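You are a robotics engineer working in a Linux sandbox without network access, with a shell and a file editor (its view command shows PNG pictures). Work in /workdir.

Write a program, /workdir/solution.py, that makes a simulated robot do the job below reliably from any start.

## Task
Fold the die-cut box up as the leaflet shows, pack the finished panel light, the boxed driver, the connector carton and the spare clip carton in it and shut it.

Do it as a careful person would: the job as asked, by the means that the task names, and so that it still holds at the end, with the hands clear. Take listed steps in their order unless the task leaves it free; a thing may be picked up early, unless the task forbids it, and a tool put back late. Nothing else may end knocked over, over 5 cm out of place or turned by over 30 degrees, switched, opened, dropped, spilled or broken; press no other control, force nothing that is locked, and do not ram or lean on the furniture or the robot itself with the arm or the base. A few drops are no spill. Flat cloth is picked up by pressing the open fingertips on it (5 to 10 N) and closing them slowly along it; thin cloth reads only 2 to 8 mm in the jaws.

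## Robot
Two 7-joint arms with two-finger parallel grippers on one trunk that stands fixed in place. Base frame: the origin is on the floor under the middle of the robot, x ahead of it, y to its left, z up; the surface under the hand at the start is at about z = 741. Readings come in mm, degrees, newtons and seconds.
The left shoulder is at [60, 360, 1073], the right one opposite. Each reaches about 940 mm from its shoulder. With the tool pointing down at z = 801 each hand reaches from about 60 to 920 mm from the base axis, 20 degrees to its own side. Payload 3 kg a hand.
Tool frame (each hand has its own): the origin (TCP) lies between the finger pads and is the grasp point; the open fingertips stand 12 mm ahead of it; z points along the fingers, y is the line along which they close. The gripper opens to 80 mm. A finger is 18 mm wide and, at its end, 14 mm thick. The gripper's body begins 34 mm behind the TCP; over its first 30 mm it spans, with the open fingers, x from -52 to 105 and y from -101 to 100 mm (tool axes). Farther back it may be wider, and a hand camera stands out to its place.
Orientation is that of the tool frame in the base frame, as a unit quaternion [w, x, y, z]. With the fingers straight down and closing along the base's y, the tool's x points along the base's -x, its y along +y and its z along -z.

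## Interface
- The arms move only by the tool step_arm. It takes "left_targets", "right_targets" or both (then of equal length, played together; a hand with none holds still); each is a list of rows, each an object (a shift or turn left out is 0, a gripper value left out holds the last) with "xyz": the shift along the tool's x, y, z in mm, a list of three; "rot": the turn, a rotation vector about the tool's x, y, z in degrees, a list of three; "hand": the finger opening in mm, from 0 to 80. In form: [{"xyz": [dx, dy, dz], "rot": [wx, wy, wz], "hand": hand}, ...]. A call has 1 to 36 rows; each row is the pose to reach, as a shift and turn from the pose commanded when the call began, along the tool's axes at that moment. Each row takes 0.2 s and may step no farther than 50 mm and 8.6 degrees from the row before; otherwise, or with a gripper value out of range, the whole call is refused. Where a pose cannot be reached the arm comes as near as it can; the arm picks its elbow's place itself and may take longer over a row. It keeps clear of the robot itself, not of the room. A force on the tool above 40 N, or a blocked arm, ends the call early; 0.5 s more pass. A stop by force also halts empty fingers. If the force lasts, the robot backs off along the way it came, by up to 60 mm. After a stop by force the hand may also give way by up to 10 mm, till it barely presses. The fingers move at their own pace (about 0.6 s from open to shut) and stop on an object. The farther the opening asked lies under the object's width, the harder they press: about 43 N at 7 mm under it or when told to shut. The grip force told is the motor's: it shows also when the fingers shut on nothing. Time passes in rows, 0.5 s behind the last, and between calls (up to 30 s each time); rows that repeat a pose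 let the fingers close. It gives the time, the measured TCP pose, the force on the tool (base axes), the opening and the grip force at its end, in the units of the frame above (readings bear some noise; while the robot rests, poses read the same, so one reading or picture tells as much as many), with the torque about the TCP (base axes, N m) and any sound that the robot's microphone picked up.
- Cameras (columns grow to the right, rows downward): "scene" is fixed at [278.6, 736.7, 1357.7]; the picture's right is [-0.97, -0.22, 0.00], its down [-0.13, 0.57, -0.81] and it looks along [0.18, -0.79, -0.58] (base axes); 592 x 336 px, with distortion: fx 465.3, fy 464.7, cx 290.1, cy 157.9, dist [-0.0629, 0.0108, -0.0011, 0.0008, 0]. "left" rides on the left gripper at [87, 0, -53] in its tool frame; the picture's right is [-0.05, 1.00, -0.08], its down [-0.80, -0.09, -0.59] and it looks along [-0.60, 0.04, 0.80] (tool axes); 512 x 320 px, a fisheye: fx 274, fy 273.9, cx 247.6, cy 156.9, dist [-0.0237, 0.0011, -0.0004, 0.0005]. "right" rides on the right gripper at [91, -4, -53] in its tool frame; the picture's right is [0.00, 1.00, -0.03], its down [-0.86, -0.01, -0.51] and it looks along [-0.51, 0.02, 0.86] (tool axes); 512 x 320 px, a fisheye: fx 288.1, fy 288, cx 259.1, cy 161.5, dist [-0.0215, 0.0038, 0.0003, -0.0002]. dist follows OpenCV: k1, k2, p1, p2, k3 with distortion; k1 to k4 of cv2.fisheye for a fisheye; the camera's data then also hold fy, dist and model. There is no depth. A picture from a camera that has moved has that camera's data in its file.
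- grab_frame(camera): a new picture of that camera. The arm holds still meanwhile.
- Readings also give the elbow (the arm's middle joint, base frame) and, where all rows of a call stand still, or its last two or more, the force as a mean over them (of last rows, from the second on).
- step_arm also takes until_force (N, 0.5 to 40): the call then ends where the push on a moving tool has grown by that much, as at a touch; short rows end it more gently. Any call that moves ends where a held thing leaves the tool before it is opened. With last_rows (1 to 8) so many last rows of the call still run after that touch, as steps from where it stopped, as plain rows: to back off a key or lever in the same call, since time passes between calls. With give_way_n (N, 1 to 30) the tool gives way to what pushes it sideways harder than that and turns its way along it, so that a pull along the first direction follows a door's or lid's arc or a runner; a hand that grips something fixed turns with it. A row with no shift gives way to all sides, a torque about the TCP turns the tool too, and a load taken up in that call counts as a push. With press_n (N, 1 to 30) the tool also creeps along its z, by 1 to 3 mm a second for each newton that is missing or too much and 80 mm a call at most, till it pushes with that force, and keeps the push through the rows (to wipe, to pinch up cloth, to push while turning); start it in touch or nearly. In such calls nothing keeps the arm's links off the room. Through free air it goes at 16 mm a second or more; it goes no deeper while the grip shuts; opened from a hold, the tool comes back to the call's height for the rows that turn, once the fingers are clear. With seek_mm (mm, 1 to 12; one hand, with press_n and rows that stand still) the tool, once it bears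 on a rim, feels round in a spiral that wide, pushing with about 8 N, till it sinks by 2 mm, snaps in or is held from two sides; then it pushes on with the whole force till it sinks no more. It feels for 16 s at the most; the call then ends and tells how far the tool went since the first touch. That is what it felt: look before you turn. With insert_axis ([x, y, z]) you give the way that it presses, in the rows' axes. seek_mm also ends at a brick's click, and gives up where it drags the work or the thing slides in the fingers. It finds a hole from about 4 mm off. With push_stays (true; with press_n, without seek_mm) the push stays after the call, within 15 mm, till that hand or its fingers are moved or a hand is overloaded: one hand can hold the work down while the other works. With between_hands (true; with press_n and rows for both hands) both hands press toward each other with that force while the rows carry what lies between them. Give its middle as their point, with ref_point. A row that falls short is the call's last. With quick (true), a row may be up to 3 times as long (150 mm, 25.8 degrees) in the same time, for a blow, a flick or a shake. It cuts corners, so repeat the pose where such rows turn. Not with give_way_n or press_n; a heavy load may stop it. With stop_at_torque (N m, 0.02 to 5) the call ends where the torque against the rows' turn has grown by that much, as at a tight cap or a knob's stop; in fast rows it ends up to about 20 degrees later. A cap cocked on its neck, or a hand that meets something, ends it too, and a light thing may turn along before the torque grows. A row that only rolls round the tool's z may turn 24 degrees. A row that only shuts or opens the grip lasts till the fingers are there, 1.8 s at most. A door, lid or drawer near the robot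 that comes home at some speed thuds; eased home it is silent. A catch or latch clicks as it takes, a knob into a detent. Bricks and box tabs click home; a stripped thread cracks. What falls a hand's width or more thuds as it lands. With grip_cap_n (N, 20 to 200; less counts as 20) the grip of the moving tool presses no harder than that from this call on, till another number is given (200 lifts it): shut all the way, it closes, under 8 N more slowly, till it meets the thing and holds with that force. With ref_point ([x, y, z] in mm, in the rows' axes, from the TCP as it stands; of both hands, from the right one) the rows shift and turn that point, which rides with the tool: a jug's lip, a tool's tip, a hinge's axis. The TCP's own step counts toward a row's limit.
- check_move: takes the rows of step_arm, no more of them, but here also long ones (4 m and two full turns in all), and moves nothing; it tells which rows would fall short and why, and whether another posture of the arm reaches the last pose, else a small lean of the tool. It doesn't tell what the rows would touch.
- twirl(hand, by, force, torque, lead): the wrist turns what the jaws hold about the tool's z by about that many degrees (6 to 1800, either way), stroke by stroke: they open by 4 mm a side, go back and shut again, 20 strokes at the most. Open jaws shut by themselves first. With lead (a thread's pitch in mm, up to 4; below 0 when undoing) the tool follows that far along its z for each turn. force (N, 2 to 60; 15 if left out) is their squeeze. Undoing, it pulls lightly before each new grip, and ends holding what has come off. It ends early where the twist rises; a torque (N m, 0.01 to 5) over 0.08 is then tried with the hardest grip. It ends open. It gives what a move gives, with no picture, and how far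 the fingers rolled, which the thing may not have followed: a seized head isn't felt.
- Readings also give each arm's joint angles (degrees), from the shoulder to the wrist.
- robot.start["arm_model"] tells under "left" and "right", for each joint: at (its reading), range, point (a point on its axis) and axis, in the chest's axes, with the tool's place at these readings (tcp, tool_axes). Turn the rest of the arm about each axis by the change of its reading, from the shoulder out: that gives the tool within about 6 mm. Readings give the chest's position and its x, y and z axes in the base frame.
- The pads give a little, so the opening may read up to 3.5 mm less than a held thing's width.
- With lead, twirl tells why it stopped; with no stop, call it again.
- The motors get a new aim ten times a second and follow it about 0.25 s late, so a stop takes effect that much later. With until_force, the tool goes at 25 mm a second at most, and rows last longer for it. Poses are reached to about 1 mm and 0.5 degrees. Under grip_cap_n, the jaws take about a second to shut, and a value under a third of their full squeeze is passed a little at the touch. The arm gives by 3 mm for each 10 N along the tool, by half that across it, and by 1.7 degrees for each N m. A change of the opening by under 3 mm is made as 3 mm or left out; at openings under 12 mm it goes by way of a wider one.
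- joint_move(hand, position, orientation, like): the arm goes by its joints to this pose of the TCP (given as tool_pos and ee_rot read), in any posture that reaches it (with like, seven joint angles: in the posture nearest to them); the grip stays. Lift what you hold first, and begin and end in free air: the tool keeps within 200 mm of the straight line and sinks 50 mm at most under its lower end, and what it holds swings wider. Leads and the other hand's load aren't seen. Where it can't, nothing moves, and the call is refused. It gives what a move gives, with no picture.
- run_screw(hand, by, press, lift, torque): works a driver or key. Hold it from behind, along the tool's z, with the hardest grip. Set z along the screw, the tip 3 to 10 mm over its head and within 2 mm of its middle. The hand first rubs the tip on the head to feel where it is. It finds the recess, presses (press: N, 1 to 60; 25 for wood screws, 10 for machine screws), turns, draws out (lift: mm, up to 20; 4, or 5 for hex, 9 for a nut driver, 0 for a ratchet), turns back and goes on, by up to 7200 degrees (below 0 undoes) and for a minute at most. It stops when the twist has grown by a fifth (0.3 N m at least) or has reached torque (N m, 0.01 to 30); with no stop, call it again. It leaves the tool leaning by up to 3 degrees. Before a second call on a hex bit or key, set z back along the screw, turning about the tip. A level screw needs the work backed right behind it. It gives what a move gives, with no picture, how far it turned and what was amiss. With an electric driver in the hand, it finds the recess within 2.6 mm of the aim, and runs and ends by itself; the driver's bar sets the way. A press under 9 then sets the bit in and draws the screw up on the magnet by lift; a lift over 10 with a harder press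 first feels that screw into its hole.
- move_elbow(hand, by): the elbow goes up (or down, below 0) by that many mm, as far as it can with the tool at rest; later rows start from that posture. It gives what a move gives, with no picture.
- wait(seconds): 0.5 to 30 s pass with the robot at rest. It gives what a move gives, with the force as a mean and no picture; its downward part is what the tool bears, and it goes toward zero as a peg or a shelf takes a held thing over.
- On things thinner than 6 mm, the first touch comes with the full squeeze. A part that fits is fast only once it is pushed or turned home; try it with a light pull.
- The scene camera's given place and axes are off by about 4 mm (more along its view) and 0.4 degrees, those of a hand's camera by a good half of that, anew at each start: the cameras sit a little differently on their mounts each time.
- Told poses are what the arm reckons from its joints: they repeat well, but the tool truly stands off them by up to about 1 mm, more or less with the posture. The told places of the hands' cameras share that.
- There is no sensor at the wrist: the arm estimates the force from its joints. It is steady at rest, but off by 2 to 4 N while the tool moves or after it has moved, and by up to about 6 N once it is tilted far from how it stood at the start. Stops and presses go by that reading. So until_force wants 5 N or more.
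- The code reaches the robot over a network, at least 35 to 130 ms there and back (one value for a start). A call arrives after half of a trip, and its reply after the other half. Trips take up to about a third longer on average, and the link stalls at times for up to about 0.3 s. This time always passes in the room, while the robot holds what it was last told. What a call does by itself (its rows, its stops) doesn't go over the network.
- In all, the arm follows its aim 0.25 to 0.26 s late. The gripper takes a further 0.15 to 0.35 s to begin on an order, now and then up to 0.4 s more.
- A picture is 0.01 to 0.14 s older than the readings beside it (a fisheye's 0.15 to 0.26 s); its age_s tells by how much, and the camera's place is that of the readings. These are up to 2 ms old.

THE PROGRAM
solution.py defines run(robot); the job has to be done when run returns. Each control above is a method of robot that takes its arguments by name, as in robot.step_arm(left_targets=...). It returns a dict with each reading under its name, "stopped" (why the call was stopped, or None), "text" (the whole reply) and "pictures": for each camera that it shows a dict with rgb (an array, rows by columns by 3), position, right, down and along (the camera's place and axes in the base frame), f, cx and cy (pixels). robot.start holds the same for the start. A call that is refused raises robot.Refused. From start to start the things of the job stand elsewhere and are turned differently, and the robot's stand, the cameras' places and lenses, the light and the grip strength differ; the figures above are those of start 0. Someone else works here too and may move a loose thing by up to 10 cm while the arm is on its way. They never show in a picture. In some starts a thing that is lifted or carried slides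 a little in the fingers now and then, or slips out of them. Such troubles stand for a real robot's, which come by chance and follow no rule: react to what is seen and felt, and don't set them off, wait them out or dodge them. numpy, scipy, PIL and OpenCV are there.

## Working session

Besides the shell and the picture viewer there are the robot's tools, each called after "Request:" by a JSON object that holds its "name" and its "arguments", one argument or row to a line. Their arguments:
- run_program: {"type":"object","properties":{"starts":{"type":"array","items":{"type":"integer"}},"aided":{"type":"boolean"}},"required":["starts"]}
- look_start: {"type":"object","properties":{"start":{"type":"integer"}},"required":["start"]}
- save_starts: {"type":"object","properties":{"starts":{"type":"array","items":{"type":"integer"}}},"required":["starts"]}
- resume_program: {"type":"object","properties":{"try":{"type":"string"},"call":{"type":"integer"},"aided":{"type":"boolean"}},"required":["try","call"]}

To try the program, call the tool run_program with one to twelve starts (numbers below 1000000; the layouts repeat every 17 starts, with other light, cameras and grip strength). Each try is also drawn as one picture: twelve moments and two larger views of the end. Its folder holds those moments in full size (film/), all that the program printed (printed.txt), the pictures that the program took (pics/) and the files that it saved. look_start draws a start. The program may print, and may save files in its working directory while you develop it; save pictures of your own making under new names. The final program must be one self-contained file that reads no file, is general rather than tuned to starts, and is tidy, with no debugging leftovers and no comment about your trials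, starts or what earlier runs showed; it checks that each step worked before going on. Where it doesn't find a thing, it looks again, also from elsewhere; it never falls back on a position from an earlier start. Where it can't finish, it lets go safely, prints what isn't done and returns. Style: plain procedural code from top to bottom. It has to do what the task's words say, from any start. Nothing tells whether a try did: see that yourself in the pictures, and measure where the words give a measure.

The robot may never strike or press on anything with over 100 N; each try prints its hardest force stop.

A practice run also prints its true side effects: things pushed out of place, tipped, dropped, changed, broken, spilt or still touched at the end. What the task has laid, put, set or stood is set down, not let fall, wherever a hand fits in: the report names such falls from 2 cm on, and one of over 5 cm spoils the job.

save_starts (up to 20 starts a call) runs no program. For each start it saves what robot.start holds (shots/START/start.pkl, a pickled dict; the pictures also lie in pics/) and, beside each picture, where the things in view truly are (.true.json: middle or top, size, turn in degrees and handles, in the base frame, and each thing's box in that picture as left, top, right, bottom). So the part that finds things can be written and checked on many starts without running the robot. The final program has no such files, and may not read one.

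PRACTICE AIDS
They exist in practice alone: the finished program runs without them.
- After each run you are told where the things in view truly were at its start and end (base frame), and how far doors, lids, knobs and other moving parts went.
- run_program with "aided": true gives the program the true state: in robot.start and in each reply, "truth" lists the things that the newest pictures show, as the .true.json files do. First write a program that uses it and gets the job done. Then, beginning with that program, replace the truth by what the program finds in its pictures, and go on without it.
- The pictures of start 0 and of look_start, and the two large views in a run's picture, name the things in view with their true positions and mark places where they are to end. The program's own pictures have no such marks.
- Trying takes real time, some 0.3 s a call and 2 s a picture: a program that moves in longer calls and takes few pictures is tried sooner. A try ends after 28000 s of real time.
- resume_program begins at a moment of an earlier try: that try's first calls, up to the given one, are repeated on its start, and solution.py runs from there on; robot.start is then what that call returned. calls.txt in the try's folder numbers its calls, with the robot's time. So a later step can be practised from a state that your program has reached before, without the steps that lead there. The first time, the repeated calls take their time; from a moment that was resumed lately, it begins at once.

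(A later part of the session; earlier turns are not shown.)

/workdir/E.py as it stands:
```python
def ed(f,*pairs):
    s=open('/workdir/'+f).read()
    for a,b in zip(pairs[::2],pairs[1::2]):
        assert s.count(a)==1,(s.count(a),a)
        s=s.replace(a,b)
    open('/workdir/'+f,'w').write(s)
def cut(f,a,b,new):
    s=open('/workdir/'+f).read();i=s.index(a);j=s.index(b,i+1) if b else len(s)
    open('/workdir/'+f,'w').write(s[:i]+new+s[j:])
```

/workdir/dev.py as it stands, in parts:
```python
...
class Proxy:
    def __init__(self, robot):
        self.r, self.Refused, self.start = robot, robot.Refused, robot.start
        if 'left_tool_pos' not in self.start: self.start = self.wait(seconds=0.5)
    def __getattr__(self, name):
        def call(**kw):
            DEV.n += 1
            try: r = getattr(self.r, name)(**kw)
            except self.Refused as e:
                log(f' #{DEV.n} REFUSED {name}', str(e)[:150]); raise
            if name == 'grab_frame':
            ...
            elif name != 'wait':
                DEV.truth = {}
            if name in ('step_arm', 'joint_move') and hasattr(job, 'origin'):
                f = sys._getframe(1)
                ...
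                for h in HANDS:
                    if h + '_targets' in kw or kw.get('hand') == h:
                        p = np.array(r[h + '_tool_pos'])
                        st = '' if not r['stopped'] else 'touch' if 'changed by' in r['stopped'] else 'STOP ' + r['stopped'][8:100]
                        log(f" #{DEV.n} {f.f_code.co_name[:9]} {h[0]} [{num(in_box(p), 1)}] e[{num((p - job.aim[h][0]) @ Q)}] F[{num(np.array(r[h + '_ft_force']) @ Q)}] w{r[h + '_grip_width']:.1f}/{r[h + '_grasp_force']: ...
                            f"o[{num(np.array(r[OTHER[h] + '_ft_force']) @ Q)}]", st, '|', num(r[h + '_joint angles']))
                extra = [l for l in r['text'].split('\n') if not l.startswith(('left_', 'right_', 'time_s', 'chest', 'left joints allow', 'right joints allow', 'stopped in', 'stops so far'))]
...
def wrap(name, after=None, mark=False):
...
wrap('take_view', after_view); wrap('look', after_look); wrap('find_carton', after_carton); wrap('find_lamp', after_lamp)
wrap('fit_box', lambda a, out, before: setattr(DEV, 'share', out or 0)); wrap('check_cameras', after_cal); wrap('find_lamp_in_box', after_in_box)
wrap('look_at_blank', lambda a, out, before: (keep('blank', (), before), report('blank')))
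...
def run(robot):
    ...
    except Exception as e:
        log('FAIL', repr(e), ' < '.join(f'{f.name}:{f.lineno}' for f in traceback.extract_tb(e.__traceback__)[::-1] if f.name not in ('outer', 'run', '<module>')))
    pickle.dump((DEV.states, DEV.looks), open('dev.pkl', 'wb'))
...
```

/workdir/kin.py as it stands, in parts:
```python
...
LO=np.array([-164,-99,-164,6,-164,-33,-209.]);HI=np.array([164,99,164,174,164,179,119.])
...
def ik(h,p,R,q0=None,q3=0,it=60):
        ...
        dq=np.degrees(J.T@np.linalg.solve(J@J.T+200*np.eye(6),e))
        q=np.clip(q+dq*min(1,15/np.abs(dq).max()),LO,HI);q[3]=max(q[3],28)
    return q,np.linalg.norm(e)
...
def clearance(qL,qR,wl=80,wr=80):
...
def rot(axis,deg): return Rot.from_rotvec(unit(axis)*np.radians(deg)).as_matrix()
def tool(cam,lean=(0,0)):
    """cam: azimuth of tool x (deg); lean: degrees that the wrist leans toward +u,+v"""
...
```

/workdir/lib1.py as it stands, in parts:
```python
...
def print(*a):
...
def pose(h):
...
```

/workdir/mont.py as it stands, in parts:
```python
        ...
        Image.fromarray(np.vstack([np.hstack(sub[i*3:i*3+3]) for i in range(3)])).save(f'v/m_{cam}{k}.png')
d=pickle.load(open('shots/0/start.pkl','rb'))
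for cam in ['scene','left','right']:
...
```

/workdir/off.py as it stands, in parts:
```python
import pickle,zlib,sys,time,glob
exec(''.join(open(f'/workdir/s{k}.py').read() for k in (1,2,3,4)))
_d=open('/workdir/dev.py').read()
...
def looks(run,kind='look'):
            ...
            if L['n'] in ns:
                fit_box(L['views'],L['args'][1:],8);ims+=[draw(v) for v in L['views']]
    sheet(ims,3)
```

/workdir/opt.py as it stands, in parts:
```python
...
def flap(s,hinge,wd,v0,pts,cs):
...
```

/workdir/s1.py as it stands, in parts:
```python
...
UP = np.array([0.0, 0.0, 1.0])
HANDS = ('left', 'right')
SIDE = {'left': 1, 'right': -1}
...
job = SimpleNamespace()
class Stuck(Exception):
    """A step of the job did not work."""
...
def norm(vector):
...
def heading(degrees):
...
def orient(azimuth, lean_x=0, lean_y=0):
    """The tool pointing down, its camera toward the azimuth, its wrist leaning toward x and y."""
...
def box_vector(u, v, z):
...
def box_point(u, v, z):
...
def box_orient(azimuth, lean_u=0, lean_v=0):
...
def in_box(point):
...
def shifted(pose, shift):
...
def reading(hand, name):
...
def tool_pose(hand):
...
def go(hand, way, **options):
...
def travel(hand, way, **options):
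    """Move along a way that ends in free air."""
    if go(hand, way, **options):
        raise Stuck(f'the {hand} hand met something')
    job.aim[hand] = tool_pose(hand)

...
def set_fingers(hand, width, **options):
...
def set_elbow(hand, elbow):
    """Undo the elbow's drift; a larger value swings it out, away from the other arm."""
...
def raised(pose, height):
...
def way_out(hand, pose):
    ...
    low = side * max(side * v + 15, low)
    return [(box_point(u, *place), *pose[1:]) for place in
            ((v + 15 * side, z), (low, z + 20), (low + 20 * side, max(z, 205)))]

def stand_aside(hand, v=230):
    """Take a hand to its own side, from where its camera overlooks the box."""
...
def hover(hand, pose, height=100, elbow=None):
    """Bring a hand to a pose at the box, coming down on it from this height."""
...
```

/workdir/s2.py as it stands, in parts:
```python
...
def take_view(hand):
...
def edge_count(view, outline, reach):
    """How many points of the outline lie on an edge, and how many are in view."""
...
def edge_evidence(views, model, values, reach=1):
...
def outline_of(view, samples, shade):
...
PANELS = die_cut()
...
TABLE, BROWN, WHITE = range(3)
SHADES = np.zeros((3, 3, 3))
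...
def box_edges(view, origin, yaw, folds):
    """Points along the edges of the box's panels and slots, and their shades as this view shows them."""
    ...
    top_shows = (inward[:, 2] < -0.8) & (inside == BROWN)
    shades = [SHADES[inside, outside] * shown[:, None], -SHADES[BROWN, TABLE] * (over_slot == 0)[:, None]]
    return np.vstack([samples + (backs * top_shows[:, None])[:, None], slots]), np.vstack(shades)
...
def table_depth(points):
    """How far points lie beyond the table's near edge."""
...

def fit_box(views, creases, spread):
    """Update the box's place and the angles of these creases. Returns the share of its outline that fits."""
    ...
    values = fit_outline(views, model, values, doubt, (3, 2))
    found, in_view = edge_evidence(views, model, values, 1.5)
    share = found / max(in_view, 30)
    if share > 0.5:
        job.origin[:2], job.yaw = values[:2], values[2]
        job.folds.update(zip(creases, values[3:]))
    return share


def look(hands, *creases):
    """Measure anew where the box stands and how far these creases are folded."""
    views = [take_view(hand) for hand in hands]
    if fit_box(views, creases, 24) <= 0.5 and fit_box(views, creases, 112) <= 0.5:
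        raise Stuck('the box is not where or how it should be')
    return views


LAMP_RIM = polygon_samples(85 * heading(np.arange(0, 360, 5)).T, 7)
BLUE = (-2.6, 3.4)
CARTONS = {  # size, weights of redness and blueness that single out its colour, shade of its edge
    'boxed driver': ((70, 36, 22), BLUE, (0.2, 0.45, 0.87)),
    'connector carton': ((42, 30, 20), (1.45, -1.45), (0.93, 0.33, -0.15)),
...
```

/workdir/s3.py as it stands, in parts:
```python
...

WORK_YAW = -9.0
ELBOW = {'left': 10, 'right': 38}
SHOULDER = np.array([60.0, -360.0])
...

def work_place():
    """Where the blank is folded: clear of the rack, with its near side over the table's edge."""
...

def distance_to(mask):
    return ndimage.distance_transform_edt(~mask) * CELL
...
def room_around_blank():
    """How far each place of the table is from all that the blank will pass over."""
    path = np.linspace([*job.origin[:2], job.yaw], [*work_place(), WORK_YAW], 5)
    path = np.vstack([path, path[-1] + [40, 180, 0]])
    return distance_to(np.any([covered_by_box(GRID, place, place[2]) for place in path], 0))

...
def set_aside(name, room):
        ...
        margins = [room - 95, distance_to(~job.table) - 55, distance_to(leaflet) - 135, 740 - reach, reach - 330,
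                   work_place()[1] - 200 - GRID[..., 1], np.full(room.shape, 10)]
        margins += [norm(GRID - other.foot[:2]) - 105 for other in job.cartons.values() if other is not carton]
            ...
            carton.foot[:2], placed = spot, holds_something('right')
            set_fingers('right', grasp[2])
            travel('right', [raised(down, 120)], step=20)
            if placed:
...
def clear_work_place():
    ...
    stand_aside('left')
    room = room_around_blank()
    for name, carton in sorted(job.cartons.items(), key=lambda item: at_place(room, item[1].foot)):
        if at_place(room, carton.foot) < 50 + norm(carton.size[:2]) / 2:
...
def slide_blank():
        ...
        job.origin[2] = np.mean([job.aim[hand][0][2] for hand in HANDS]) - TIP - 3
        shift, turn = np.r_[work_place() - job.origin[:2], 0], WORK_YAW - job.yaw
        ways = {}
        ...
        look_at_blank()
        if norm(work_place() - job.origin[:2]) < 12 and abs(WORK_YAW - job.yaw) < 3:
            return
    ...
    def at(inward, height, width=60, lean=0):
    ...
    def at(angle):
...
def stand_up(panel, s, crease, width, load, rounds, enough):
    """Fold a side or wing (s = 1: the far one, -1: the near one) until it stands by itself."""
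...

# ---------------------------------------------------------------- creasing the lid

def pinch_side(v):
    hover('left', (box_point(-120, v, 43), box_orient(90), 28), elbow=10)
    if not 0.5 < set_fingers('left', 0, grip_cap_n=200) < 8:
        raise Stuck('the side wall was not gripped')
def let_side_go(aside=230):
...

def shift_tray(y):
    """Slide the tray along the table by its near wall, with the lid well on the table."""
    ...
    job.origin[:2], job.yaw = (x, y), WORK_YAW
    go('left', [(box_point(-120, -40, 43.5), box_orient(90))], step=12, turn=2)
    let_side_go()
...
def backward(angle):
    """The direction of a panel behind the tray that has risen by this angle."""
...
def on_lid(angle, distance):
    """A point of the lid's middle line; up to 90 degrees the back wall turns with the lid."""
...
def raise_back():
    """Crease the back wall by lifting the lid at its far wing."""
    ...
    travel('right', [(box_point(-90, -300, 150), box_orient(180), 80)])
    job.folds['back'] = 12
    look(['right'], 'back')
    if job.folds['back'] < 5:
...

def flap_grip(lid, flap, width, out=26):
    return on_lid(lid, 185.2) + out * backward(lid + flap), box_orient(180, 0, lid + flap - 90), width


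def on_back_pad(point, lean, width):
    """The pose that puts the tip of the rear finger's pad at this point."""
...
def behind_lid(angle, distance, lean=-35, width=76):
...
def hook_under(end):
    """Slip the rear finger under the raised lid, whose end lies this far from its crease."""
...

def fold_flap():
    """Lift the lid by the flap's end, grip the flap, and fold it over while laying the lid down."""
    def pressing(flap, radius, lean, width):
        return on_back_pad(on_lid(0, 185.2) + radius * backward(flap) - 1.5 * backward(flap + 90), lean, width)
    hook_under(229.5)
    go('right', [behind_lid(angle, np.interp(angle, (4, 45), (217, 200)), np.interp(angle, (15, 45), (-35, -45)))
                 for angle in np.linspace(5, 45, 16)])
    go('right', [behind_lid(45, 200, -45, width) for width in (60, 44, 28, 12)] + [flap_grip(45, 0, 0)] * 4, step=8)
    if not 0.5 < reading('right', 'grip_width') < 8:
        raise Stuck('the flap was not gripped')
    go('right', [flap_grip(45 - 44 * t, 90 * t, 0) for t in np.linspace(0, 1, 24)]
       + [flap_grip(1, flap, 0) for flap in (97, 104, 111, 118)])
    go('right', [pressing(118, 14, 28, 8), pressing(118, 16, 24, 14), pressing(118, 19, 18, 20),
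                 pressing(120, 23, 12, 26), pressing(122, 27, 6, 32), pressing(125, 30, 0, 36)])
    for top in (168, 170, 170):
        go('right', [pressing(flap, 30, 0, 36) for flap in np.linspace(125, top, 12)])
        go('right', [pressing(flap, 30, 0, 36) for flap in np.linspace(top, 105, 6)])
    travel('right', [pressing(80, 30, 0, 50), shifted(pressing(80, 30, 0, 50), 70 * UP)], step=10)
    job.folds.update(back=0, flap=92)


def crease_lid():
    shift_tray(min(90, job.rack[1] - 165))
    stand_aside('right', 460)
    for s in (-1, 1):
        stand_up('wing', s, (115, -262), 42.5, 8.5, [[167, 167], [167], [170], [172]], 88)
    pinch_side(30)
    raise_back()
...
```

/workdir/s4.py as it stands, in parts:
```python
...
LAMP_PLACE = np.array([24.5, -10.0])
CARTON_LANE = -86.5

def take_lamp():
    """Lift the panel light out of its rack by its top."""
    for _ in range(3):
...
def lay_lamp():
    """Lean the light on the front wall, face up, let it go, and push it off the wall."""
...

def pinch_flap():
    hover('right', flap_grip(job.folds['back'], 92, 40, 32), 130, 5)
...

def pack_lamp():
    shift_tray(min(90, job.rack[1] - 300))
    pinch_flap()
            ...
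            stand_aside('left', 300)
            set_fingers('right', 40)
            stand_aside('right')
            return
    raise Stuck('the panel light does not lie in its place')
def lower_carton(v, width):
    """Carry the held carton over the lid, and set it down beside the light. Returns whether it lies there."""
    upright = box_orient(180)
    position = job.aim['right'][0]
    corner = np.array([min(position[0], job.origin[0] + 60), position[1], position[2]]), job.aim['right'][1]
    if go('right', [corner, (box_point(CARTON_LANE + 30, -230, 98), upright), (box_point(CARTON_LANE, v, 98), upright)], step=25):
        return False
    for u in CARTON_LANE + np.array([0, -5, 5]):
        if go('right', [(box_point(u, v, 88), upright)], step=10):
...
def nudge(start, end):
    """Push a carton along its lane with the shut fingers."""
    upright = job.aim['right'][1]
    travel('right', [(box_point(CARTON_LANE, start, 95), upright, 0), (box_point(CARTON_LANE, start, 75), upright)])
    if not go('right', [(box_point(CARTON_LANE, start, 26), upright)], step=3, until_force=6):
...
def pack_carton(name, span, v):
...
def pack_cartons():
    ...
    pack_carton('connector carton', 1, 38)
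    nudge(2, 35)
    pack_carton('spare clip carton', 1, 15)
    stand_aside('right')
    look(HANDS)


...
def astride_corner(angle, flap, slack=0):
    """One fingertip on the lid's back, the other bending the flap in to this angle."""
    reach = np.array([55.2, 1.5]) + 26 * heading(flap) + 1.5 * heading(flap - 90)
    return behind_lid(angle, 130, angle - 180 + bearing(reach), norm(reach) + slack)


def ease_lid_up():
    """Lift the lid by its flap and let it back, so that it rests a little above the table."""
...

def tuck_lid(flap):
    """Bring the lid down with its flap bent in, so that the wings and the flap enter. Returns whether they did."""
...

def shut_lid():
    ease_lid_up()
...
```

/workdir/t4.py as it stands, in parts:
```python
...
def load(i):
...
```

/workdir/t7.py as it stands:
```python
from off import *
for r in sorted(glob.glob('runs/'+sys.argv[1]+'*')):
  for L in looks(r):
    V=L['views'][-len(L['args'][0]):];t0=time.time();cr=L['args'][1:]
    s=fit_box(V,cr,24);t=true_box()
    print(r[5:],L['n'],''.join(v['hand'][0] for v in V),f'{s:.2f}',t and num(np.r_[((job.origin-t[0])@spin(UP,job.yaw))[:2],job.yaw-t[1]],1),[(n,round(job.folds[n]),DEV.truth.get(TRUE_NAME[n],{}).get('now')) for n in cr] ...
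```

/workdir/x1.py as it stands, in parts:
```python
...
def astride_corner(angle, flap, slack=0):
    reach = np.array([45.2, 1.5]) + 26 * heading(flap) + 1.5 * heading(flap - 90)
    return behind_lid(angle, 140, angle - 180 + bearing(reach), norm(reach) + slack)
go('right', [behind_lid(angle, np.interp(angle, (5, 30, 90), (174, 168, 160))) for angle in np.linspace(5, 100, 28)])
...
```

View /workdir/v/a.png

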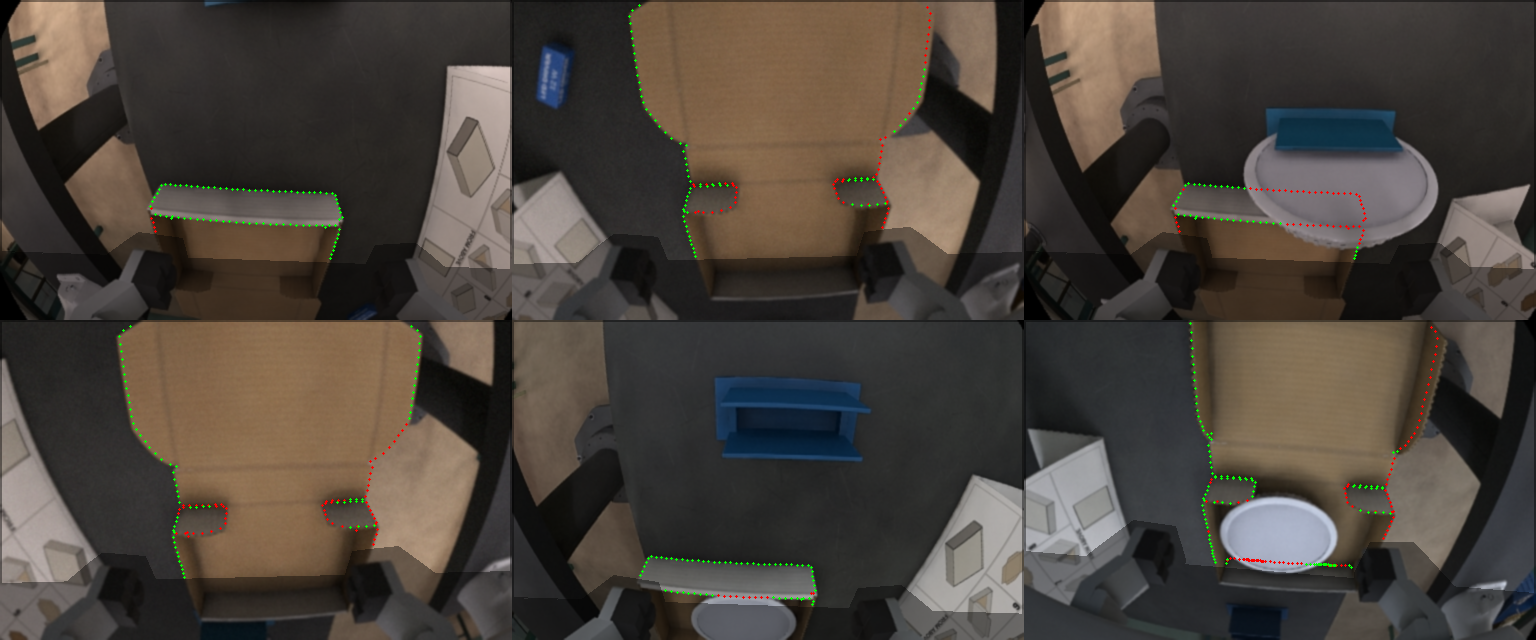

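```bash
cd /workdir && cp s1.py old/s1_073.py; cp s2.py old/s2_073.py; cp s3.py old/s3_073.py; cp s4.py old/s4_073.py; python3 - <<'E'
from E import *
ed('s1.py','''    """Move along a way that ends in free air."""
    if go(hand, way, **options):
        raise Stuck(f'the {hand} hand met something')
''','''    """Move along a way that ends in free air, and wait there for the fingers."""
    if go(hand, way, **options):
        raise Stuck(f'the {hand} hand met something')
    if len(way[-1]) > 2 and abs(reading(hand, 'grip_width') - way[-1][2]) > 3:
        set_fingers(hand, way[-1][2])
''')
ed('s2.py','''def fit_box(views, creases, spread):''','''def fitting_share(views, origin, yaw, folds):
    """The share of the box's outline that lies on edges, where it shows over the table and past the rack."""
    counts = []
    for view in views:
        samples, shades = box_edges(view, origin, yaw, folds)
        eye, rays = view['eye'], samples[:, 0] - view['eye']
        over_table = table_depth(eye + rays * (origin[2] - eye[2]) / rays[:, 2:]) > 5
        at_rack = eye + rays * np.clip((job.rack[1] - eye[1]) / (rays[:, 1:2] + 1e-9), 0, 1)
        plain = over_table & (norm(at_rack - job.rack) > 110)
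        counts.append(edge_count(view, outline_of(view, samples, shades * plain[:, None]), 1.5))
    found, in_view = np.sum(counts, 0)
    return found / max(in_view, 30)


def fit_box(views, creases, spread):''',
'''    found, in_view = edge_evidence(views, model, values, 1.5)
    share = found / max(in_view, 30)
    if share > 0.5:
        job.origin[:2], job.yaw = values[:2], values[2]
        job.folds.update(zip(creases, values[3:]))
''','''    origin, folds = np.r_[values[:2], job.origin[2]], job.folds | dict(zip(creases, values[3:]))
    share = fitting_share(views, origin, values[2], folds)
    if share > 0.5:
        job.origin, job.yaw, job.folds = origin, values[2], folds
''',
'''-SHADES[BROWN, TABLE] * (over_slot == 0)[:, None]]''','''-SHADES[BROWN, TABLE] * slot_shows[:, None]]''',
'''    shades = [SHADES[inside''','''    slot_shows = (over_slot == 0) & (folds['inner'] < 45)
    shades = [SHADES[inside''')
cut('s3.py','def work_place():','def distance_to','''def plan_places():
    """Where the box is to stand (x, y, yaw) for folding the tray, for the wings and for packing."""
    def edge(y):
        return np.polyval(job.edge, y)
    y = min(-30, job.rack[1] - 345)
    job.tray_place = np.array([np.clip(480, edge(y) + 125, edge(y) + 140), y, -9])
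    y = min(90, job.rack[1] - 165)
    job.wing_place = np.array([max(edge(y - 260) + 146, edge(y) + 125), y, -9])
    y = min(0, job.rack[1] - 300)
    job.pack_place = np.array([np.clip(480, edge(y) + 135, edge(y) + 175), y, 0])


''')
ed('s3.py','WORK_YAW = -9.0\n','',
'''    path = np.linspace([*job.origin[:2], job.yaw], [*work_place(), WORK_YAW], 5)
    path = np.vstack([path, path[-1] + [40, 180, 0]])
''','''    path = [*np.linspace([*job.origin[:2], job.yaw], job.tray_place, 5), job.wing_place, job.pack_place]
''',
'work_place()[1] - 200','job.tray_place[1] - 200',
'''    room = room_around_blank()
    for name, carton in sorted''','''    plan_places()
    room = room_around_blank()
    for name, carton in sorted''',
'np.r_[work_place() - job.origin[:2], 0], WORK_YAW - job.yaw','np.r_[job.tray_place[:2] - job.origin[:2], 0], job.tray_place[2] - job.yaw',
'norm(work_place() - job.origin[:2]) < 12 and abs(WORK_YAW - job.yaw) < 3','norm(job.tray_place[:2] - job.origin[:2]) < 12 and abs(job.tray_place[2] - job.yaw) < 3',
"            set_fingers('right', grasp[2])\n","            set_fingers('right', grasp[2], grip_cap_n=200)\n")
cut('s3.py','def shift_tray(y):','    go(\'left\', [(box_point(-120, -40, 43.5)','''def shift_tray(place):
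    """Slide the tray along the table by its near wall."""
    pinch_side(-40)
    job.origin[:2], job.yaw = place[:2], place[2]
''')
cut('s3.py','def flap_grip','def on_back_pad','''def flap_grip(lid, flap, width, out=26):
    return on_lid(lid, 185.2) + out * backward(lid + flap), box_orient(180, 0, lid + flap - 90), width


''')
cut('s3.py','def fold_flap():',None,'''def fold_flap():
    """Lift the lid by the flap's end, grip the flap, and fold it over while letting the lid down."""
    hook_under(229.5)
    go('right', [behind_lid(angle, np.interp(angle, (4, 45), (217, 200)), np.interp(angle, (15, 45), (-35, -45)))
                 for angle in np.linspace(5, 45, 16)])
    go('right', [behind_lid(45, 200, -45, width) for width in (60, 44, 28, 12)] + [flap_grip(45, 0, 0)] * 4, step=8)
    if not 0.5 < set_fingers('right', 0) < 8:
        raise Stuck('the flap was not gripped')
    stages = [*np.linspace((45, 0), (AJAR, 90), 24), *np.linspace((AJAR, 97), (AJAR, 118), 4)]
    stages += [*np.linspace((AJAR, 118), (AJAR, 60), 10)]
    if go('right', [flap_grip(*stage, 0) for stage in stages]) or reading('right', 'grip_width') < 0.5:
        raise Stuck('the flap did not fold')
    job.folds.update(back=AJAR, flap=60)


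def crease_lid():
    """Fold the wings, the back wall and the flap. The right hand goes on holding the box by its flap."""
    shift_tray(job.wing_place)
    stand_aside('right', 460)
    for s in (-1, 1):
        stand_up('wing', s, (115, -262), 42.5, 8.5, [[167, 167], [167], [170], [172]], 88)
    shift_tray(job.pack_place)
    pinch_side(30)
    raise_back()
    fold_flap()
    let_side_go()
''')
ed('s3.py','''# ---------------------------------------------------------------- creasing the lid
''','''# ---------------------------------------------------------------- creasing the lid

AJAR = 13       # the angle at which the creased back wall holds the lid off the table

''',"    job.folds['back'] = 12\n","    job.folds['back'] = AJAR\n")
cut('s4.py','def pinch_flap():','    take_lamp()\n    lay_lamp()','def pack_lamp():\n')
ed('s4.py','''            set_fingers('right', 40)
            stand_aside('right')
''','''            set_fingers('right', 30)
            travel('right', [flap_grip(AJAR, 60, 30, 90)], step=15)
            stand_aside('right')
''',
'''    position = job.aim['right'][0]
    corner = np.array([min(position[0], job.origin[0] + 60), position[1], position[2]]), job.aim['right'][1]
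    if go('right', [corner, (box_point(CARTON_LANE + 30, -230, 98), upright), (box_point(CARTON_LANE, v, 98), upright)], step=25):
        return False
''','''    position, rotation = raised(job.aim['right'], 135)
    corner = np.array([min(position[0], job.origin[0] + 200), *position[1:]]), rotation
    if go('right', [corner, (box_point(CARTON_LANE + 30, -230, 135), upright), (box_point(CARTON_LANE, v, 98), upright)], step=25):
        return False
    job.aim['right'] = tool_pose('right')
''',
"(box_point(CARTON_LANE, start, 75), upright)])","(box_point(CARTON_LANE, start, 75), upright, 0)])",
"nudge(2, 35)","nudge(2, 29)","pack_carton('spare clip carton', 1, 15)\n    stand_aside('right')\n    look(HANDS)\n","pack_carton('spare clip carton', 1, 12)\n",
"np.array([55.2, 1.5])","np.array([45.2, 1.5])","behind_lid(angle, 130, angle - 180","behind_lid(angle, 140, angle - 180")
cut('s4.py','def ease_lid_up():','def tuck_lid','')
cut('s4.py','def shut_lid():',None,'''def press_lid():
    """Press the lid home. Returns whether it stays down."""
    for angles in ((169, 175), (175, 181)):
        go('right', [behind_lid(angle, 140, -10) for angle in np.linspace(*angles, 8)], until_force=12, step=4)
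    go('right', [job.aim['right']] * 10, press_n=12)
    travel('right', [raised(job.aim['right'], 130)], step=8)
    for hand in HANDS[::-1]:
        stand_aside(hand)
    job.folds.update(back=88, lid=91, flap=89)
    look(HANDS, 'lid')
    return job.folds['lid'] > 88


def shut_lid():
    stand_aside('right', 400)
    look(HANDS, 'back', 'flap')
    pinch_side(70)
    if job.folds['back'] < 7:
        raise_back()
    hook_under(185.2)
    go('right', [behind_lid(angle, np.interp(angle, (5, 30, 90), (174, 168, 160))) for angle in np.linspace(5, 100, 28)],
       grip_cap_n=200)
    go('right', [behind_lid(102, 150, -45), astride_corner(105, 65, 12), astride_corner(108, 80), astride_corner(110, 96)], step=8)
    let_side_go(320)
    if not (tuck_lid(106) or tuck_lid(116)):
        raise Stuck('the wings and the flap do not go in')
    if not press_lid():
        hover('right', behind_lid(165, 140, -10), 150)
        if not press_lid():
            raise Stuck('the lid does not stay down')


# ---------------------------------------------------------------- the whole job

def begin(robot):
    job.robot, job.reply, job.arms, job.heard = robot, robot.start, robot.start['arm_model'], ''
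    job.aim = {hand: tool_pose(hand) for hand in HANDS}
    job.mount = {hand: np.zeros(6) for hand in HANDS}
    job.folds = dict.fromkeys(PANELS, 0)


STEPS = [survey, clear_work_place, slide_blank, check_cameras, fold_sides, fold_ears, fold_front, crease_lid,
         pack_lamp, pack_cartons, shut_lid]
''')
E
cat > t9.py <<'E'
# shares of right and wrong fits
from off import *
from multiprocessing import Pool
def one(r):
  out=[];rng=np.random.default_rng(0)
  for L in looks(r):
    V=L['views'][-len(L['args'][0]):];cr=L['args'][1:]
    st=pickle.dumps((job.origin,job.yaw,job.folds))
    s=fit_box(V,cr,24);good=job.origin.copy();w=[]
    for k in range(2):
        job.origin,job.yaw,job.folds=pickle.loads(st);job.origin[:2]+=rng.uniform(55,100)*heading(rng.choice([0,90,180,270,rng.uniform(0,360)])+job.yaw)
        w.append(round(fit_box(V,cr,24),2))
    out.append(f"{L['n']}{''.join(v['hand'][0] for v in V)}:{s:.2f}/{max(w):.2f}")
  return r[5:]+' '+' '.join(out)
for x in Pool(4).map(one,sorted(glob.glob('runs/'+sys.argv[1]+'*'))): print(x)
E
nproc; time python3 t9.py 073_start[345]
```

```text
2
073_start3 87l:0.99/0.70 99l:0.93/0.36 111lr:0.98/0.39 127r:1.00/0.30 139r:1.00/0.59 151r:0.89/0.29 163lr:0.97/0.24 182l:0.92/0.25 195l:0.92/0.19 205lr:0.98/0.24 223r:0.80/0.37 236r:0.84/0.24 246lr:0.89/0.22 263l:0.80/0.39 274l:0.85/0.45 305lr:0.88/0.28 319lr:0.85/0.35 335l:0.75/0.29 343l:0.82/0.18 354lr:0.97/0.49 371r:0.80/0.35 382r:0.79/0.79 390r:0.77/0.77 402lr:0.99/0.38
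073_start4 136l:1.00/0.57 148l:0.91/0.39 160lr:0.99/0.30 177r:1.00/0.26 188r:1.00/0.60 200r:0.79/0.27 211lr:0.98/0.17 229l:0.94/0.34 242l:0.95/0.32 252lr:0.97/0.29 270r:0.73/0.39 283r:0.76/0.32 294lr:0.88/0.18 310l:0.82/0.30 321l:0.83/0.45 354lr:0.83/0.29 368lr:0.70/0.20
073_start5 135l:0.99/0.55 147l:0.93/0.35 159lr:0.98/0.98 175r:1.00/0.39 190r:1.00/0.49 201r:1.00/0.19 217r:1.00/0.36 234r:1.00/0.30 246r:0.84/0.45 258lr:0.90/0.24 276l:0.95/0.27 289l:0.94/0.37 299lr:0.95/0.26 317r:0.83/0.20 330r:0.85/0.40 341lr:0.90/0.20 359l:0.80/0.27 370l:0.82/0.52 402lr:0.77/0.24 416lr:0.68/0.15 438l:0.90/0.23 448l:0.90/0.18 456l:0.89/0.31 468lr:1.00/0.16 486r:0.82/0.37 502r:0.79/0.79 515r:0.77/0.38 527lr:0.98/0.22 540r:0.74/0.29 568lr:0.67/0.25 582lr:0.76/0.29 614l:0.99/0.49 624l:0.97/0.53 634lr:0.72/0.33 694lr:0.73/0.42 705lr:0.73/0.60 716lr:0.74/0.51 746lr:0.94/0.32
real	0m47.550s
user	1m19.177s
sys	0m0.310s
```

```bash
cd /workdir && python3 - <<'E'
from E import *
cut('s2.py','def look(hands','LAMP_RIM =','''def look(hands, *creases):
    """Measure anew where the box stands and how far these creases are folded."""
    for u, z in ((-45, 15), (90, 15), (-45, -30)):
        views = [take_view(hand) for hand in hands]
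        if fit_box(views, creases, 24, 0.6) or fit_box(views, creases, 112, 0.5):
            return views
        for hand in hands:
            travel(hand, [shifted(job.aim[hand], box_vector(u, SIDE[hand] * z, z))])
    raise Stuck('the box is not where or how it should be')


''')
ed('s2.py','''def fit_box(views, creases, spread):
    """Update the box's place and the angles of these creases. Returns the share of its outline that fits."""''',
'''def fit_box(views, creases, spread, least):
    """Update the box's place and the angles of these creases, if at least this share of its outline fits."""''',
'''    share = fitting_share(views, origin, values[2], folds)
    if share > 0.5:
        job.origin, job.yaw, job.folds = origin, values[2], folds
    return share
''','''    if fitting_share(views, origin, values[2], folds) < least:
        return False
    job.origin, job.yaw, job.folds = origin, values[2], folds
    return True
''')
ed('dev.py',"wrap('fit_box', lambda","wrap('fitting_share', lambda")
ed('off.py',"L['args'][1:],8)","L['args'][1:],8,0)")
ed('t7.py',"s=fit_box(V,cr,24);","fit_box(V,cr,24,0);s=fitting_share(V,job.origin,job.yaw,job.folds);")
E
cat > dry.py <<'E'
# kinematic dry run: dry.py edge racky [slope]
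import sys,pickle,kin
exec(''.join(open(f'/workdir/s{k}.py').read() for k in (1,2,3,4)))
edge,racky=map(float,sys.argv[1:3]);slope=float(sys.argv[3]) if len(sys.argv)>3 else 0
st=pickle.load(open('shots/0/start.pkl','rb'))
worst={}
def who():
    f=sys._getframe(2);n=[]
    while f.f_code.co_name!='<module>':
        if f.f_code.co_name not in('move','go','travel','feel','set_fingers','step_arm'): n.append(f.f_code.co_name+(str([f.f_locals.get(k) for k in 'st' if k in f.f_locals]) if f.f_code.co_name in('stand_up','fold_ear') else ''))
        f=f.f_back
    return '<'.join(n)
def note(kind,v,txt=''):
    k=(who(),kind)
    if v>worst.get(k,(-1e9,))[0]: worst[k]=(v,txt)
class Fake:
    class Refused(Exception): pass
    def __init__(s):
        s.start=dict(st);s.q={h:np.array(st[h+'_joint angles'],float) for h in HANDS};s.w={h:80 for h in HANDS}
        job.reply=st;s.p={h:tool_pose(h) for h in HANDS}
    def rep(s):
        r=dict(st,stopped=None,text='heard: click click')
        for h in HANDS: r.update({h+'_tool_pos':s.p[h][0],h+'_ee_rot':np.roll(Rotation.from_matrix(s.p[h][1]).as_quat(),1),h+'_joint angles':s.q[h],h+'_grip_width':max(s.w[h],3),h+'_grasp_force':12})
        return r
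    def step_arm(s,**k):
        for h in HANDS:
            p,R=s.p[h]
            for row in k.get(h+'_targets',()):
                s.p[h]=p+R@row['xyz'],R@Rotation.from_rotvec(row['rot'],degrees=True).as_matrix();s.w[h]=row.get('hand',s.w[h])
                q,e=kin.ik(h,*s.p[h],q0=s.q[h],q3=None,it=25);d=abs(q-s.q[h]).max();s.q[h]=q
                t=f"{h[0]} {in_box(s.p[h][0]).round()} q{q.round()}"
                if e>1.5: note('reach',e,t)
                if q[3]<42: note('stretch',-q[3],t)
                if q[3]>169: note('near',q[3],t)
                if d>28: note('jump',d,t)
                c=kin.clearance(s.q['left'],s.q['right'],s.w['left'],s.w['right'])[0]
                if c<35: note('meet',-c,t)
        return s.rep()
    def joint_move(s,hand,position,orientation,like):
        q,e=kin.ik(hand,*s.p[hand],q0=like,q3=like[2])
        if e<2: s.q[hand]=q
        else: note('elbow',e)
        return s.rep()
begin(Fake())
job.edge=(slope,edge);job.rack=np.array([edge+200,racky,830.]);plan_places()
job.origin=np.r_[job.tray_place[:2],741.];job.yaw=-9
def look(h,*c):
    for n in c:
        if job.folds[n]==83: job.folds[n]=89
def feel(hand,pose):
    go(hand,[shifted(pose,UP*min(10,norm(job.aim[hand][0]-pose[0])*0.4))]);return True
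keep_holding=lambda:0;holds_something=lambda h:True
find_lamp=lambda v:SimpleNamespace(middle=job.rack,yaw=0);take_view=lambda h:0;find_lamp_in_box=lambda v:LAMP_PLACE
_sf=set_fingers
def set_fingers(h,w,**k):
    x=_sf(h,w,**k);return 35 if sys._getframe(1).f_code.co_name=='take_lamp' else x
def pack_carton(name,span,v):
    travel('right',[raised(job.aim['right'],180),(np.array([edge+200,-540,836.]),orient(180),30)]);set_elbow('right',0);lower_carton(v,30)
for h in HANDS: stand_aside(h)
for step in STEPS[4:]: step()
print('==',sys.argv[1:],job.tray_place,job.wing_place,job.pack_place)
for (w,k),(v,t) in worst.items(): print(k,round(abs(v) if k!='meet' else -v),w,t.replace('.','').replace('  ',' ').replace('  ',' '))
E
time (python3 dry.py 290 491 & python3 dry.py 485 352 -0.1; wait)
```

```text
== ['485', '352', '-0.1'] [613. -30.  -9.] [648.  90.  -9.] [620.   0.   0.]
meet 29 lift_edge<stand_up[-1]<fold_sides l [-120 10 56] q[ 24 30 13 126 -36 19 -30]
meet 32 overlook<stand_up[-1]<fold_sides l [-125 23 165] q[ 2 16 35 131 7 30 20]
meet 32 stand_aside<stand_up[-1]<fold_sides l [-125 23 165] q[ 1 16 35 131 7 30 20]
meet 27 crease_front<raise_front<fold_front l [ 0 97 92] q[ 14 35 13 108 -3 36 18]
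meet 31 roll_front<fold_front l [-0 86 59] q[ 2 41 24 109 17 28 -3]
meet 17 stand_aside<roll_front<fold_front r [ 0 -38 44] q[ 0 40 26 117 -6 18 -56]
meet 21 hover<lift_edge<stand_up[-1]<crease_lid l [-136 -262 90] q[ 48 35 4 109 -18 30 -33]
meet 21 lift_edge<stand_up[-1]<crease_lid l [-110 -262 48] q[ 47 42 3 103 -18 29 -35]
meet 7 raise_back<crease_lid r [ 117 -145 167] q[ 31 56 -4 60 -36 89 -54]
== ['290', '491'] [430. -30.  -9.] [436.  90.  -9.] [465.   0.   0.]
near 174 hover<lift_edge<stand_up[-1]<fold_sides l [-151 148 173] q[ 25 -26 25 174 11 23 -61]
jump 31 hover<lift_edge<stand_up[-1]<fold_sides l [-151 73 100] q[-21 4 66 161 -49 13 -7]
meet 25 lift_edge<stand_up[-1]<fold_sides l [-120 10 56] q[ 44 18 6 148 -49 11 -2]
meet 32 overlook<stand_up[-1]<fold_sides l [-125 23 165] q[-58 16 105 157 -14 19 50]
meet 32 stand_aside<stand_up[-1]<fold_sides l [-125 23 165] q[-61 14 109 157 -7 19 45]
jump 29 stand_aside<stand_up[1]<fold_sides l [-46 135 125] q[-28 8 53 160 -36 -4 51]
near 172 hover<fold_ear[-1, -1]<fold_ears r [-128 -132 95] q[ 32 -6 12 172 -6 11 -31]
jump 35 hover<fold_ear[-1, -1]<fold_ears r [-115 -146 60] q[ 5 5 30 170 -22 6 -24]
near 169 stand_aside<fold_ears r [-100 -155 205] q[ 35 -31 3 169 3 41 -45]
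meet 27 crease_front<raise_front<fold_front l [ 0 97 92] q[ 28 15 9 142 9 20 19]
meet 31 roll_front<fold_front l [-0 86 59] q[ 18 22 20 139 58 16 -29]
meet 17 stand_aside<roll_front<fold_front r [ 0 -38 44] q[ 11 24 28 147 29 -0 -74]
near 174 stand_aside<let_side_go<shift_tray<crease_lid l [-120 135 125] q[ 20 -15 4 174 3 22 -78]
reach 115 hover<lift_edge<stand_up[-1]<crease_lid l [-136 142 142] q[ 19 -29 7 174 2 16 -76]
near 174 hover<lift_edge<stand_up[-1]<crease_lid l [-103 170 211] q[ 16 -36 1 174 -1 34 -82]
meet 28 hover<lift_edge<stand_up[-1]<crease_lid l [-136 -262 90] q[ 16 36 53 126 -63 41 15]
meet 25 lift_edge<stand_up[-1]<crease_lid l [-110 -262 48] q[ 58 30 7 126 -33 22 -5]
meet 34 overfold<stand_up[-1]<crease_lid l [ -97 -249 26] q[ 47 33 15 131 4 6 46]
near 174 stand_aside<stand_up[-1]<crease_lid l [-125 135 185] q[ 18 -31 1 174 24 37 -9]
near 169 hover<touch_card<hold_down<stand_up[1]<crease_lid l [-46 155 205] q[ 22 -23 -4 169 28 19 -17]
near 174 hover<pinch_side<shift_tray<crease_lid l [-120 142 148] q[ 16 -22 7 174 6 28 -81]
meet 28 raise_back<crease_lid r [ 117 -145 167] q[ 46 30 -13 104 -32 76 -41]
near 170 raise_back<crease_lid r [ -90 -300 150] q[ 16 -18 -6 170 -4 28 13]
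near 170 hook_under<fold_flap<crease_lid r [ -90 -300 150] q[ 16 -18 -6 170 -4 28 13]
reach 175 lay_lamp<pack_lamp l [ 24 101 90] q[ -5 23 25 137 87 43 -209]
jump 50 lay_lamp<pack_lamp l [ 24 101 90] q[ -53 58 68 144 30 7 -209]
real	0m5.332s
user	0m10.106s
sys	0m0.110s
```

```bash
cd /workdir && grep -h "lay_lamp\|raise_bac" runs/073_start5/log.txt runs/072_start12/log.txt | cut -c1-170; python3 - <<'E'
from kin import *
for c in ((465,0),(465,-60),(490,-53),(530,0),(620,0),(575,-105)):
  for yaw in (-9,0,10):
    o=[]
    for q3 in (-40,-20,0,25):
        Q=rot(Z,yaw);p=np.array([*c,741.])+Q@np.array([24,101,88.])
        q,e=ik('left',p,Q@tool(0),q0=[40,30,0,110,0,40,-140],q3=q3)
        for l in range(5,56,5): q,e=ik('left',p,Q@tool(0,(0,l)),q0=q,q3=q3)
        o.append(f'{q[4]:.0f},{q[5]:.0f},{q[6]:.0f} e{e:.0f}')
    print(c,yaw,o)
E
```

```text
== #530 raise_back t=1007 real=1287
 #534 raise_bac r [116.5 -266.8 31.4] e[-0 0 -0] F[-2 3 4] w3.0/27.4 o[2 -0 -2]  | -8 33 24 130 19 12 -82
 #535 raise_bac r [118.5 -145.9 168.4] e[1 -1 1] F[1 -2 2] w3.0/27.0 o[-0 3 1]  | 41 48 -7 72 -23 98 -36
 #536 raise_bac r [117.3 -247.3 87.6] e[0 -0 -0] F[-1 1 2] w30.0/0.1 o[-0 0 0]  | 21 25 -1 124 -2 33 -54
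 #537 raise_bac r [116.8 -247.4 147.4] e[-0 -0 -0] F[-2 1 1] w30.0/0.1 o[0 1 0]  | 20 18 -0 124 -2 40 -54
 #538 raise_bac r [-89.2 -299.8 150.4] e[1 0 0] F[-0 1 2] w80.1/0.1 o[0 1 -1]  | 29 -10 2 162 1 28 45
== #597 lay_lamp t=1136 real=1531
 #598 lay_lamp l [23.7 100.5 113.9] e[-0 -0 1] F[-1 1 1] w35.4/26.6 o[-1 2 1]  | -40 51 60 125 28 27 -206
 #599 lay_lamp l [24.9 100.8 85.4] e[1 0 5] F[1 1 1] w35.4/27.0 o[0 1 2] touch | -46 65 63 124 2 23 -190
 #600 lay_lamp l [24.4 100.5 85.6] e[-0 -0 0] F[0 1 2] w54.3/0.0 o[-0 1 2]  | -46 65 63 124 2 24 -191
 #601 lay_lamp l [24.0 144.4 157.4] e[-1 -1 0] F[0 1 -1] w54.3/0.0 o[0 2 2]  | -56 58 70 127 4 32 -189
 #602 lay_lamp l [24.8 135.6 110.0] e[-0 1 -0] F[0 0 1] w0.0/20.2 o[-0 2 2]  | -2 26 26 122 -20 36 -60
 #603 lay_lamp l [25.8 98.5 91.8] e[1 1 -0] F[1 1 -0] w0.0/20.1 o[-0 2 2]  | 3 30 26 118 -22 36 -55
== #459 raise_back t=891 real=1049
 #463 raise_bac r [117.0 -267.7 31.2] e[-0 0 0] F[-3 1 3] w3.0/26.5 o[3 -3 0]  | -8 35 23 129 18 12 -87
 #464 raise_bac r [117.3 -145.8 168.5] e[0 -1 1] F[1 -2 -1] w2.6/26.7 o[1 1 1]  | 44 45 -8 80 -24 92 -37
 #465 raise_bac r [116.8 -246.4 88.0] e[-0 1 0] F[-1 -2 0] w30.0/0.0 o[2 -0 -1]  | 21 26 -1 124 -2 31 -58
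 #466 raise_bac r [117.1 -246.1 148.5] e[0 1 1] F[0 -1 -1] w30.0/0.1 o[2 -0 -1]  | 21 18 -1 125 -2 38 -58
 #467 raise_bac r [-90.6 -300.4 149.5] e[-1 -0 -0] F[0 -1 -0] w79.9/0.0 o[1 -0 -1]  | 28 -10 0 164 -0 25 40
== #525 lay_lamp t=1014 real=1282
 #526 lay_lamp l [25.4 101.6 136.1] e[1 1 0] F[2 -2 -1] w35.6/27.1 o[-1 -1 -0]  | -58 48 65 132 22 34 -207
 #527 lay_lamp l [26.0 100.8 113.4] e[2 0 0] F[2 -3 -2] w35.6/26.8 o[-1 -1 1]  | -57 52 63 132 17 31 -206
 #528 lay_lamp l [26.3 100.8 87.1] e[2 0 7] F[2 -1 -1] w35.6/27.2 o[-1 -0 1] touch | -62 67 64 131 -9 29 -190
 #529 lay_lamp l [25.5 101.5 87.1] e[-1 1 0] F[2 -2 -0] w54.5/0.1 o[-1 -1 1]  | -62 67 64 131 -10 29 -190
 #530 lay_lamp l [25.7 146.2 159.0] e[-1 0 0] F[2 -3 -1] w54.5/0.0 o[-1 -1 2]  | -73 61 73 132 -7 38 -188
 #531 lay_lamp l [24.9 133.9 110.0] e[-0 -1 0] F[1 -1 1] w0.0/21.3 o[0 -1 -0]  | -21 23 36 133 -26 32 -64
 #532 lay_lamp l [24.8 98.7 92.2] e[-0 1 0] F[0 -1 0] w0.0/21.0 o[1 -2 0]  | -16 26 34 131 -29 30 -58
(465, 0) -9 ['92,72,-209 e167', '86,62,-209 e166', '81,55,-209 e162', '73,46,-209 e151']
(465, 0) 0 ['100,66,-209 e169', '96,57,-209 e175', '92,51,-209 e177', '87,42,-209 e177']
(465, 0) 10 ['112,59,-209 e175', '109,52,-209 e188', '107,47,-209 e198', '104,40,-209 e209']
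(465, -60) -9 ['98,70,-209 e147', '91,60,-209 e150', '86,52,-209 e149', '78,42,-209 e142']
(465, -60) 0 ['106,64,-209 e149', '102,55,-209 e160', '98,48,-209 e167', '93,39,-209 e172']
(465, -60) 10 ['118,57,-209 e156', '115,49,-209 e176', '113,43,-209 e190', '111,36,-209 e210']
(490, -53) -9 ['96,72,-209 e140', '89,62,-209 e142', '83,53,-209 e140', '74,43,-209 e128']
(490, -53) 0 ['105,65,-209 e142', '99,56,-209 e151', '95,48,-209 e156', '89,39,-209 e157']
(490, -53) 10 ['115,58,-209 e147', '112,50,-209 e165', '109,44,-209 e179', '106,35,-209 e196']
(530, 0) -9 ['91,76,-209 e142', '83,66,-209 e140', '76,57,-209 e132', '65,47,-209 e113']
(530, 0) 0 ['98,70,-209 e142', '92,60,-209 e147', '86,52,-209 e146', '78,42,-209 e138']
(530, 0) 10 ['108,63,-209 e146', '104,54,-209 e158', '100,47,-209 e166', '95,38,-209 e173']
(620, 0) -9 ['92,82,-209 e103', '80,71,-209 e100', '69,61,-209 e88', '53,50,-209 e57']
(620, 0) 0 ['97,75,-209 e103', '88,64,-209 e105', '79,54,-209 e100', '65,43,-209 e79']
(620, 0) 10 ['105,67,-209 e104', '98,56,-209 e114', '91,48,-209 e117', '81,36,-209 e113']
(575, -105) -9 ['99,75,-209 e87', '88,64,-209 e90', '78,54,-209 e84', '63,42,-209 e61']
(575, -105) 0 ['105,68,-209 e87', '97,57,-209 e98', '89,48,-209 e100', '77,36,-209 e91']
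(575, -105) 10 ['115,60,-209 e89', '108,50,-209 e110', '103,41,-209 e123', '95,30,-209 e134']
```

```bash
cd /workdir && python3 - <<'E'
from E import *
ed('kin.py',"""        q=np.clip(q+dq*min""","""        at=((q<=LO+.01)&(dq<0))|((q>=HI-.01)&(dq>0))
        if at.any():
            J[:,at]=0;dq=np.degrees(J.T@np.linalg.solve(J@J.T+200*np.eye(6),e))
        q=np.clip(q+dq*min""")
ed('s1.py','''    return [(box_point(u, *place), *pose[1:]) for place in
            ((v + 15 * side, z), (low, z + 20), (low + 20 * side, max(z, 205)))]''','''    places = (u, v + 15 * side, z), (max(u, -20), low, z + 20), (max(u, 0), low + 20 * side, max(z, 205))
    return [(box_point(*place), *pose[1:]) for place in places]''')
ed('s3.py','pinch_side(30)','pinch_side(70)')
E
(python3 dry.py 290 491 & python3 dry.py 485 352 -0.1; wait) | grep -v "^meet \(2[5-9]\|3\)";  (python3 dry.py 440 195 & python3 dry.py 330 247 0.1; wait) | grep -v "^meet \(2[5-9]\|3\)"
```

```text
== ['485', '352', '-0.1'] [613. -30.  -9.] [648.  90.  -9.] [620.   0.   0.]
meet 24 stand_aside<stand_up[-1]<fold_sides l [-73 87 175] q[ 3 17 26 125 10 36 10]
meet 17 stand_aside<roll_front<fold_front r [ 0 -38 44] q[ 0 40 26 117 -6 18 -56]
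meet 21 hover<lift_edge<stand_up[-1]<crease_lid l [-136 -262 90] q[ 49 35 2 109 -16 30 -35]
meet 21 lift_edge<stand_up[-1]<crease_lid l [-110 -262 48] q[ 48 42 2 103 -16 28 -36]
== ['290', '491'] [430. -30.  -9.] [436.  90.  -9.] [465.   0.   0.]
jump 31 overlook<stand_up[-1]<fold_sides l [-165 15 105] q[ 34 8 11 159 -60 -7 14]
meet 16 stand_aside<stand_up[-1]<fold_sides l [-72 87 175] q[-71 19 106 155 -13 24 39]
near 172 hover<fold_ear[-1, -1]<fold_ears r [-128 -132 95] q[ 32 -6 12 172 -6 11 -31]
jump 35 hover<fold_ear[-1, -1]<fold_ears r [-115 -146 60] q[ 5 5 30 170 -22 6 -24]
meet 17 stand_aside<roll_front<fold_front r [ 0 -38 44] q[ 11 24 28 147 29 -0 -74]
near 170 raise_back<crease_lid r [ -90 -300 150] q[ 16 -18 -6 170 -4 28 13]
near 170 hook_under<fold_flap<crease_lid r [ -90 -300 150] q[ 16 -18 -6 170 -4 28 13]
jump 74 lay_lamp<pack_lamp l [ 24 106 177] q[ -49 15 74 143 58 28 -209]
== ['440', '195'] [ 565. -150.   -9.] [586.  30.  -9.] [ 575. -105.    0.]
meet 23 lift_edge<stand_up[-1]<fold_sides l [-120 10 56] q[ 39 35 12 115 -32 26 -23]
meet 11 stand_aside<stand_up[-1]<fold_sides l [-72 87 175] q[ 22 20 20 120 10 34 23]
meet 17 stand_aside<roll_front<fold_front r [ 0 -38 44] q[-10 30 26 134 11 13 -79]
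meet 23 hover<lift_edge<stand_up[-1]<crease_lid l [-136 -262 90] q[ 55 37 5 105 -19 33 -25]
meet 22 lift_edge<stand_up[-1]<crease_lid l [-110 -262 48] q[ 54 44 4 99 -19 32 -27]
== ['330', '247', '0.1'] [460.2 -98.   -9. ] [463.2  82.   -9. ] [480. -53.   0.]
meet 23 lift_edge<stand_up[-1]<fold_sides l [-120 10 56] q[ 41 25 12 135 -42 18 -7]
meet 11 stand_aside<stand_up[-1]<fold_sides l [-72 87 175] q[ -5 6 50 143 16 26 21]
near 174 hover<fold_ear[-1, -1]<fold_ears r [-128 -132 95] q[ 62 -9 -41 174 -36 13 -25]
jump 44 hover<fold_ear[-1, -1]<fold_ears r [-128 -132 95] q[ 62 -9 -41 174 -36 13 -25]
elbow 9 joint_move<set_elbow<hover<fold_ear[-1, -1]<fold_ears 
near 172 fold_ear[-1, -1]<fold_ears r [-122 -132 41] q[ 44 9 -15 172 -9 -4 -43]
near 170 stand_aside<fold_ears r [-100 -130 165] q[ 14 -23 17 170 12 32 -61]
meet 21 overlook<raise_front<fold_front l [-40 150 165] q[ 27 6 11 139 -2 35 31]
meet 21 hover<crease_front<raise_front<fold_front l [-40 150 165] q[ 27 6 11 139 -2 35 31]
meet 21 hover<roll_front<fold_front l [-40 150 165] q[ 26 6 12 139 -2 35 31]
meet 14 roll_front<fold_front l [-0 86 59] q[ 13 31 28 130 35 13 -6]
meet 7 stand_aside<roll_front<fold_front r [ 0 -38 44] q[ 0 23 30 148 35 3 -88]
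meet 24 lift_edge<stand_up[-1]<crease_lid l [-110 -262 48] q[ 51 32 12 122 -36 25 -5]
jump 34 lay_lamp<pack_lamp l [ 24 106 177] q[ -14 13 44 136 65 30 -209]
```

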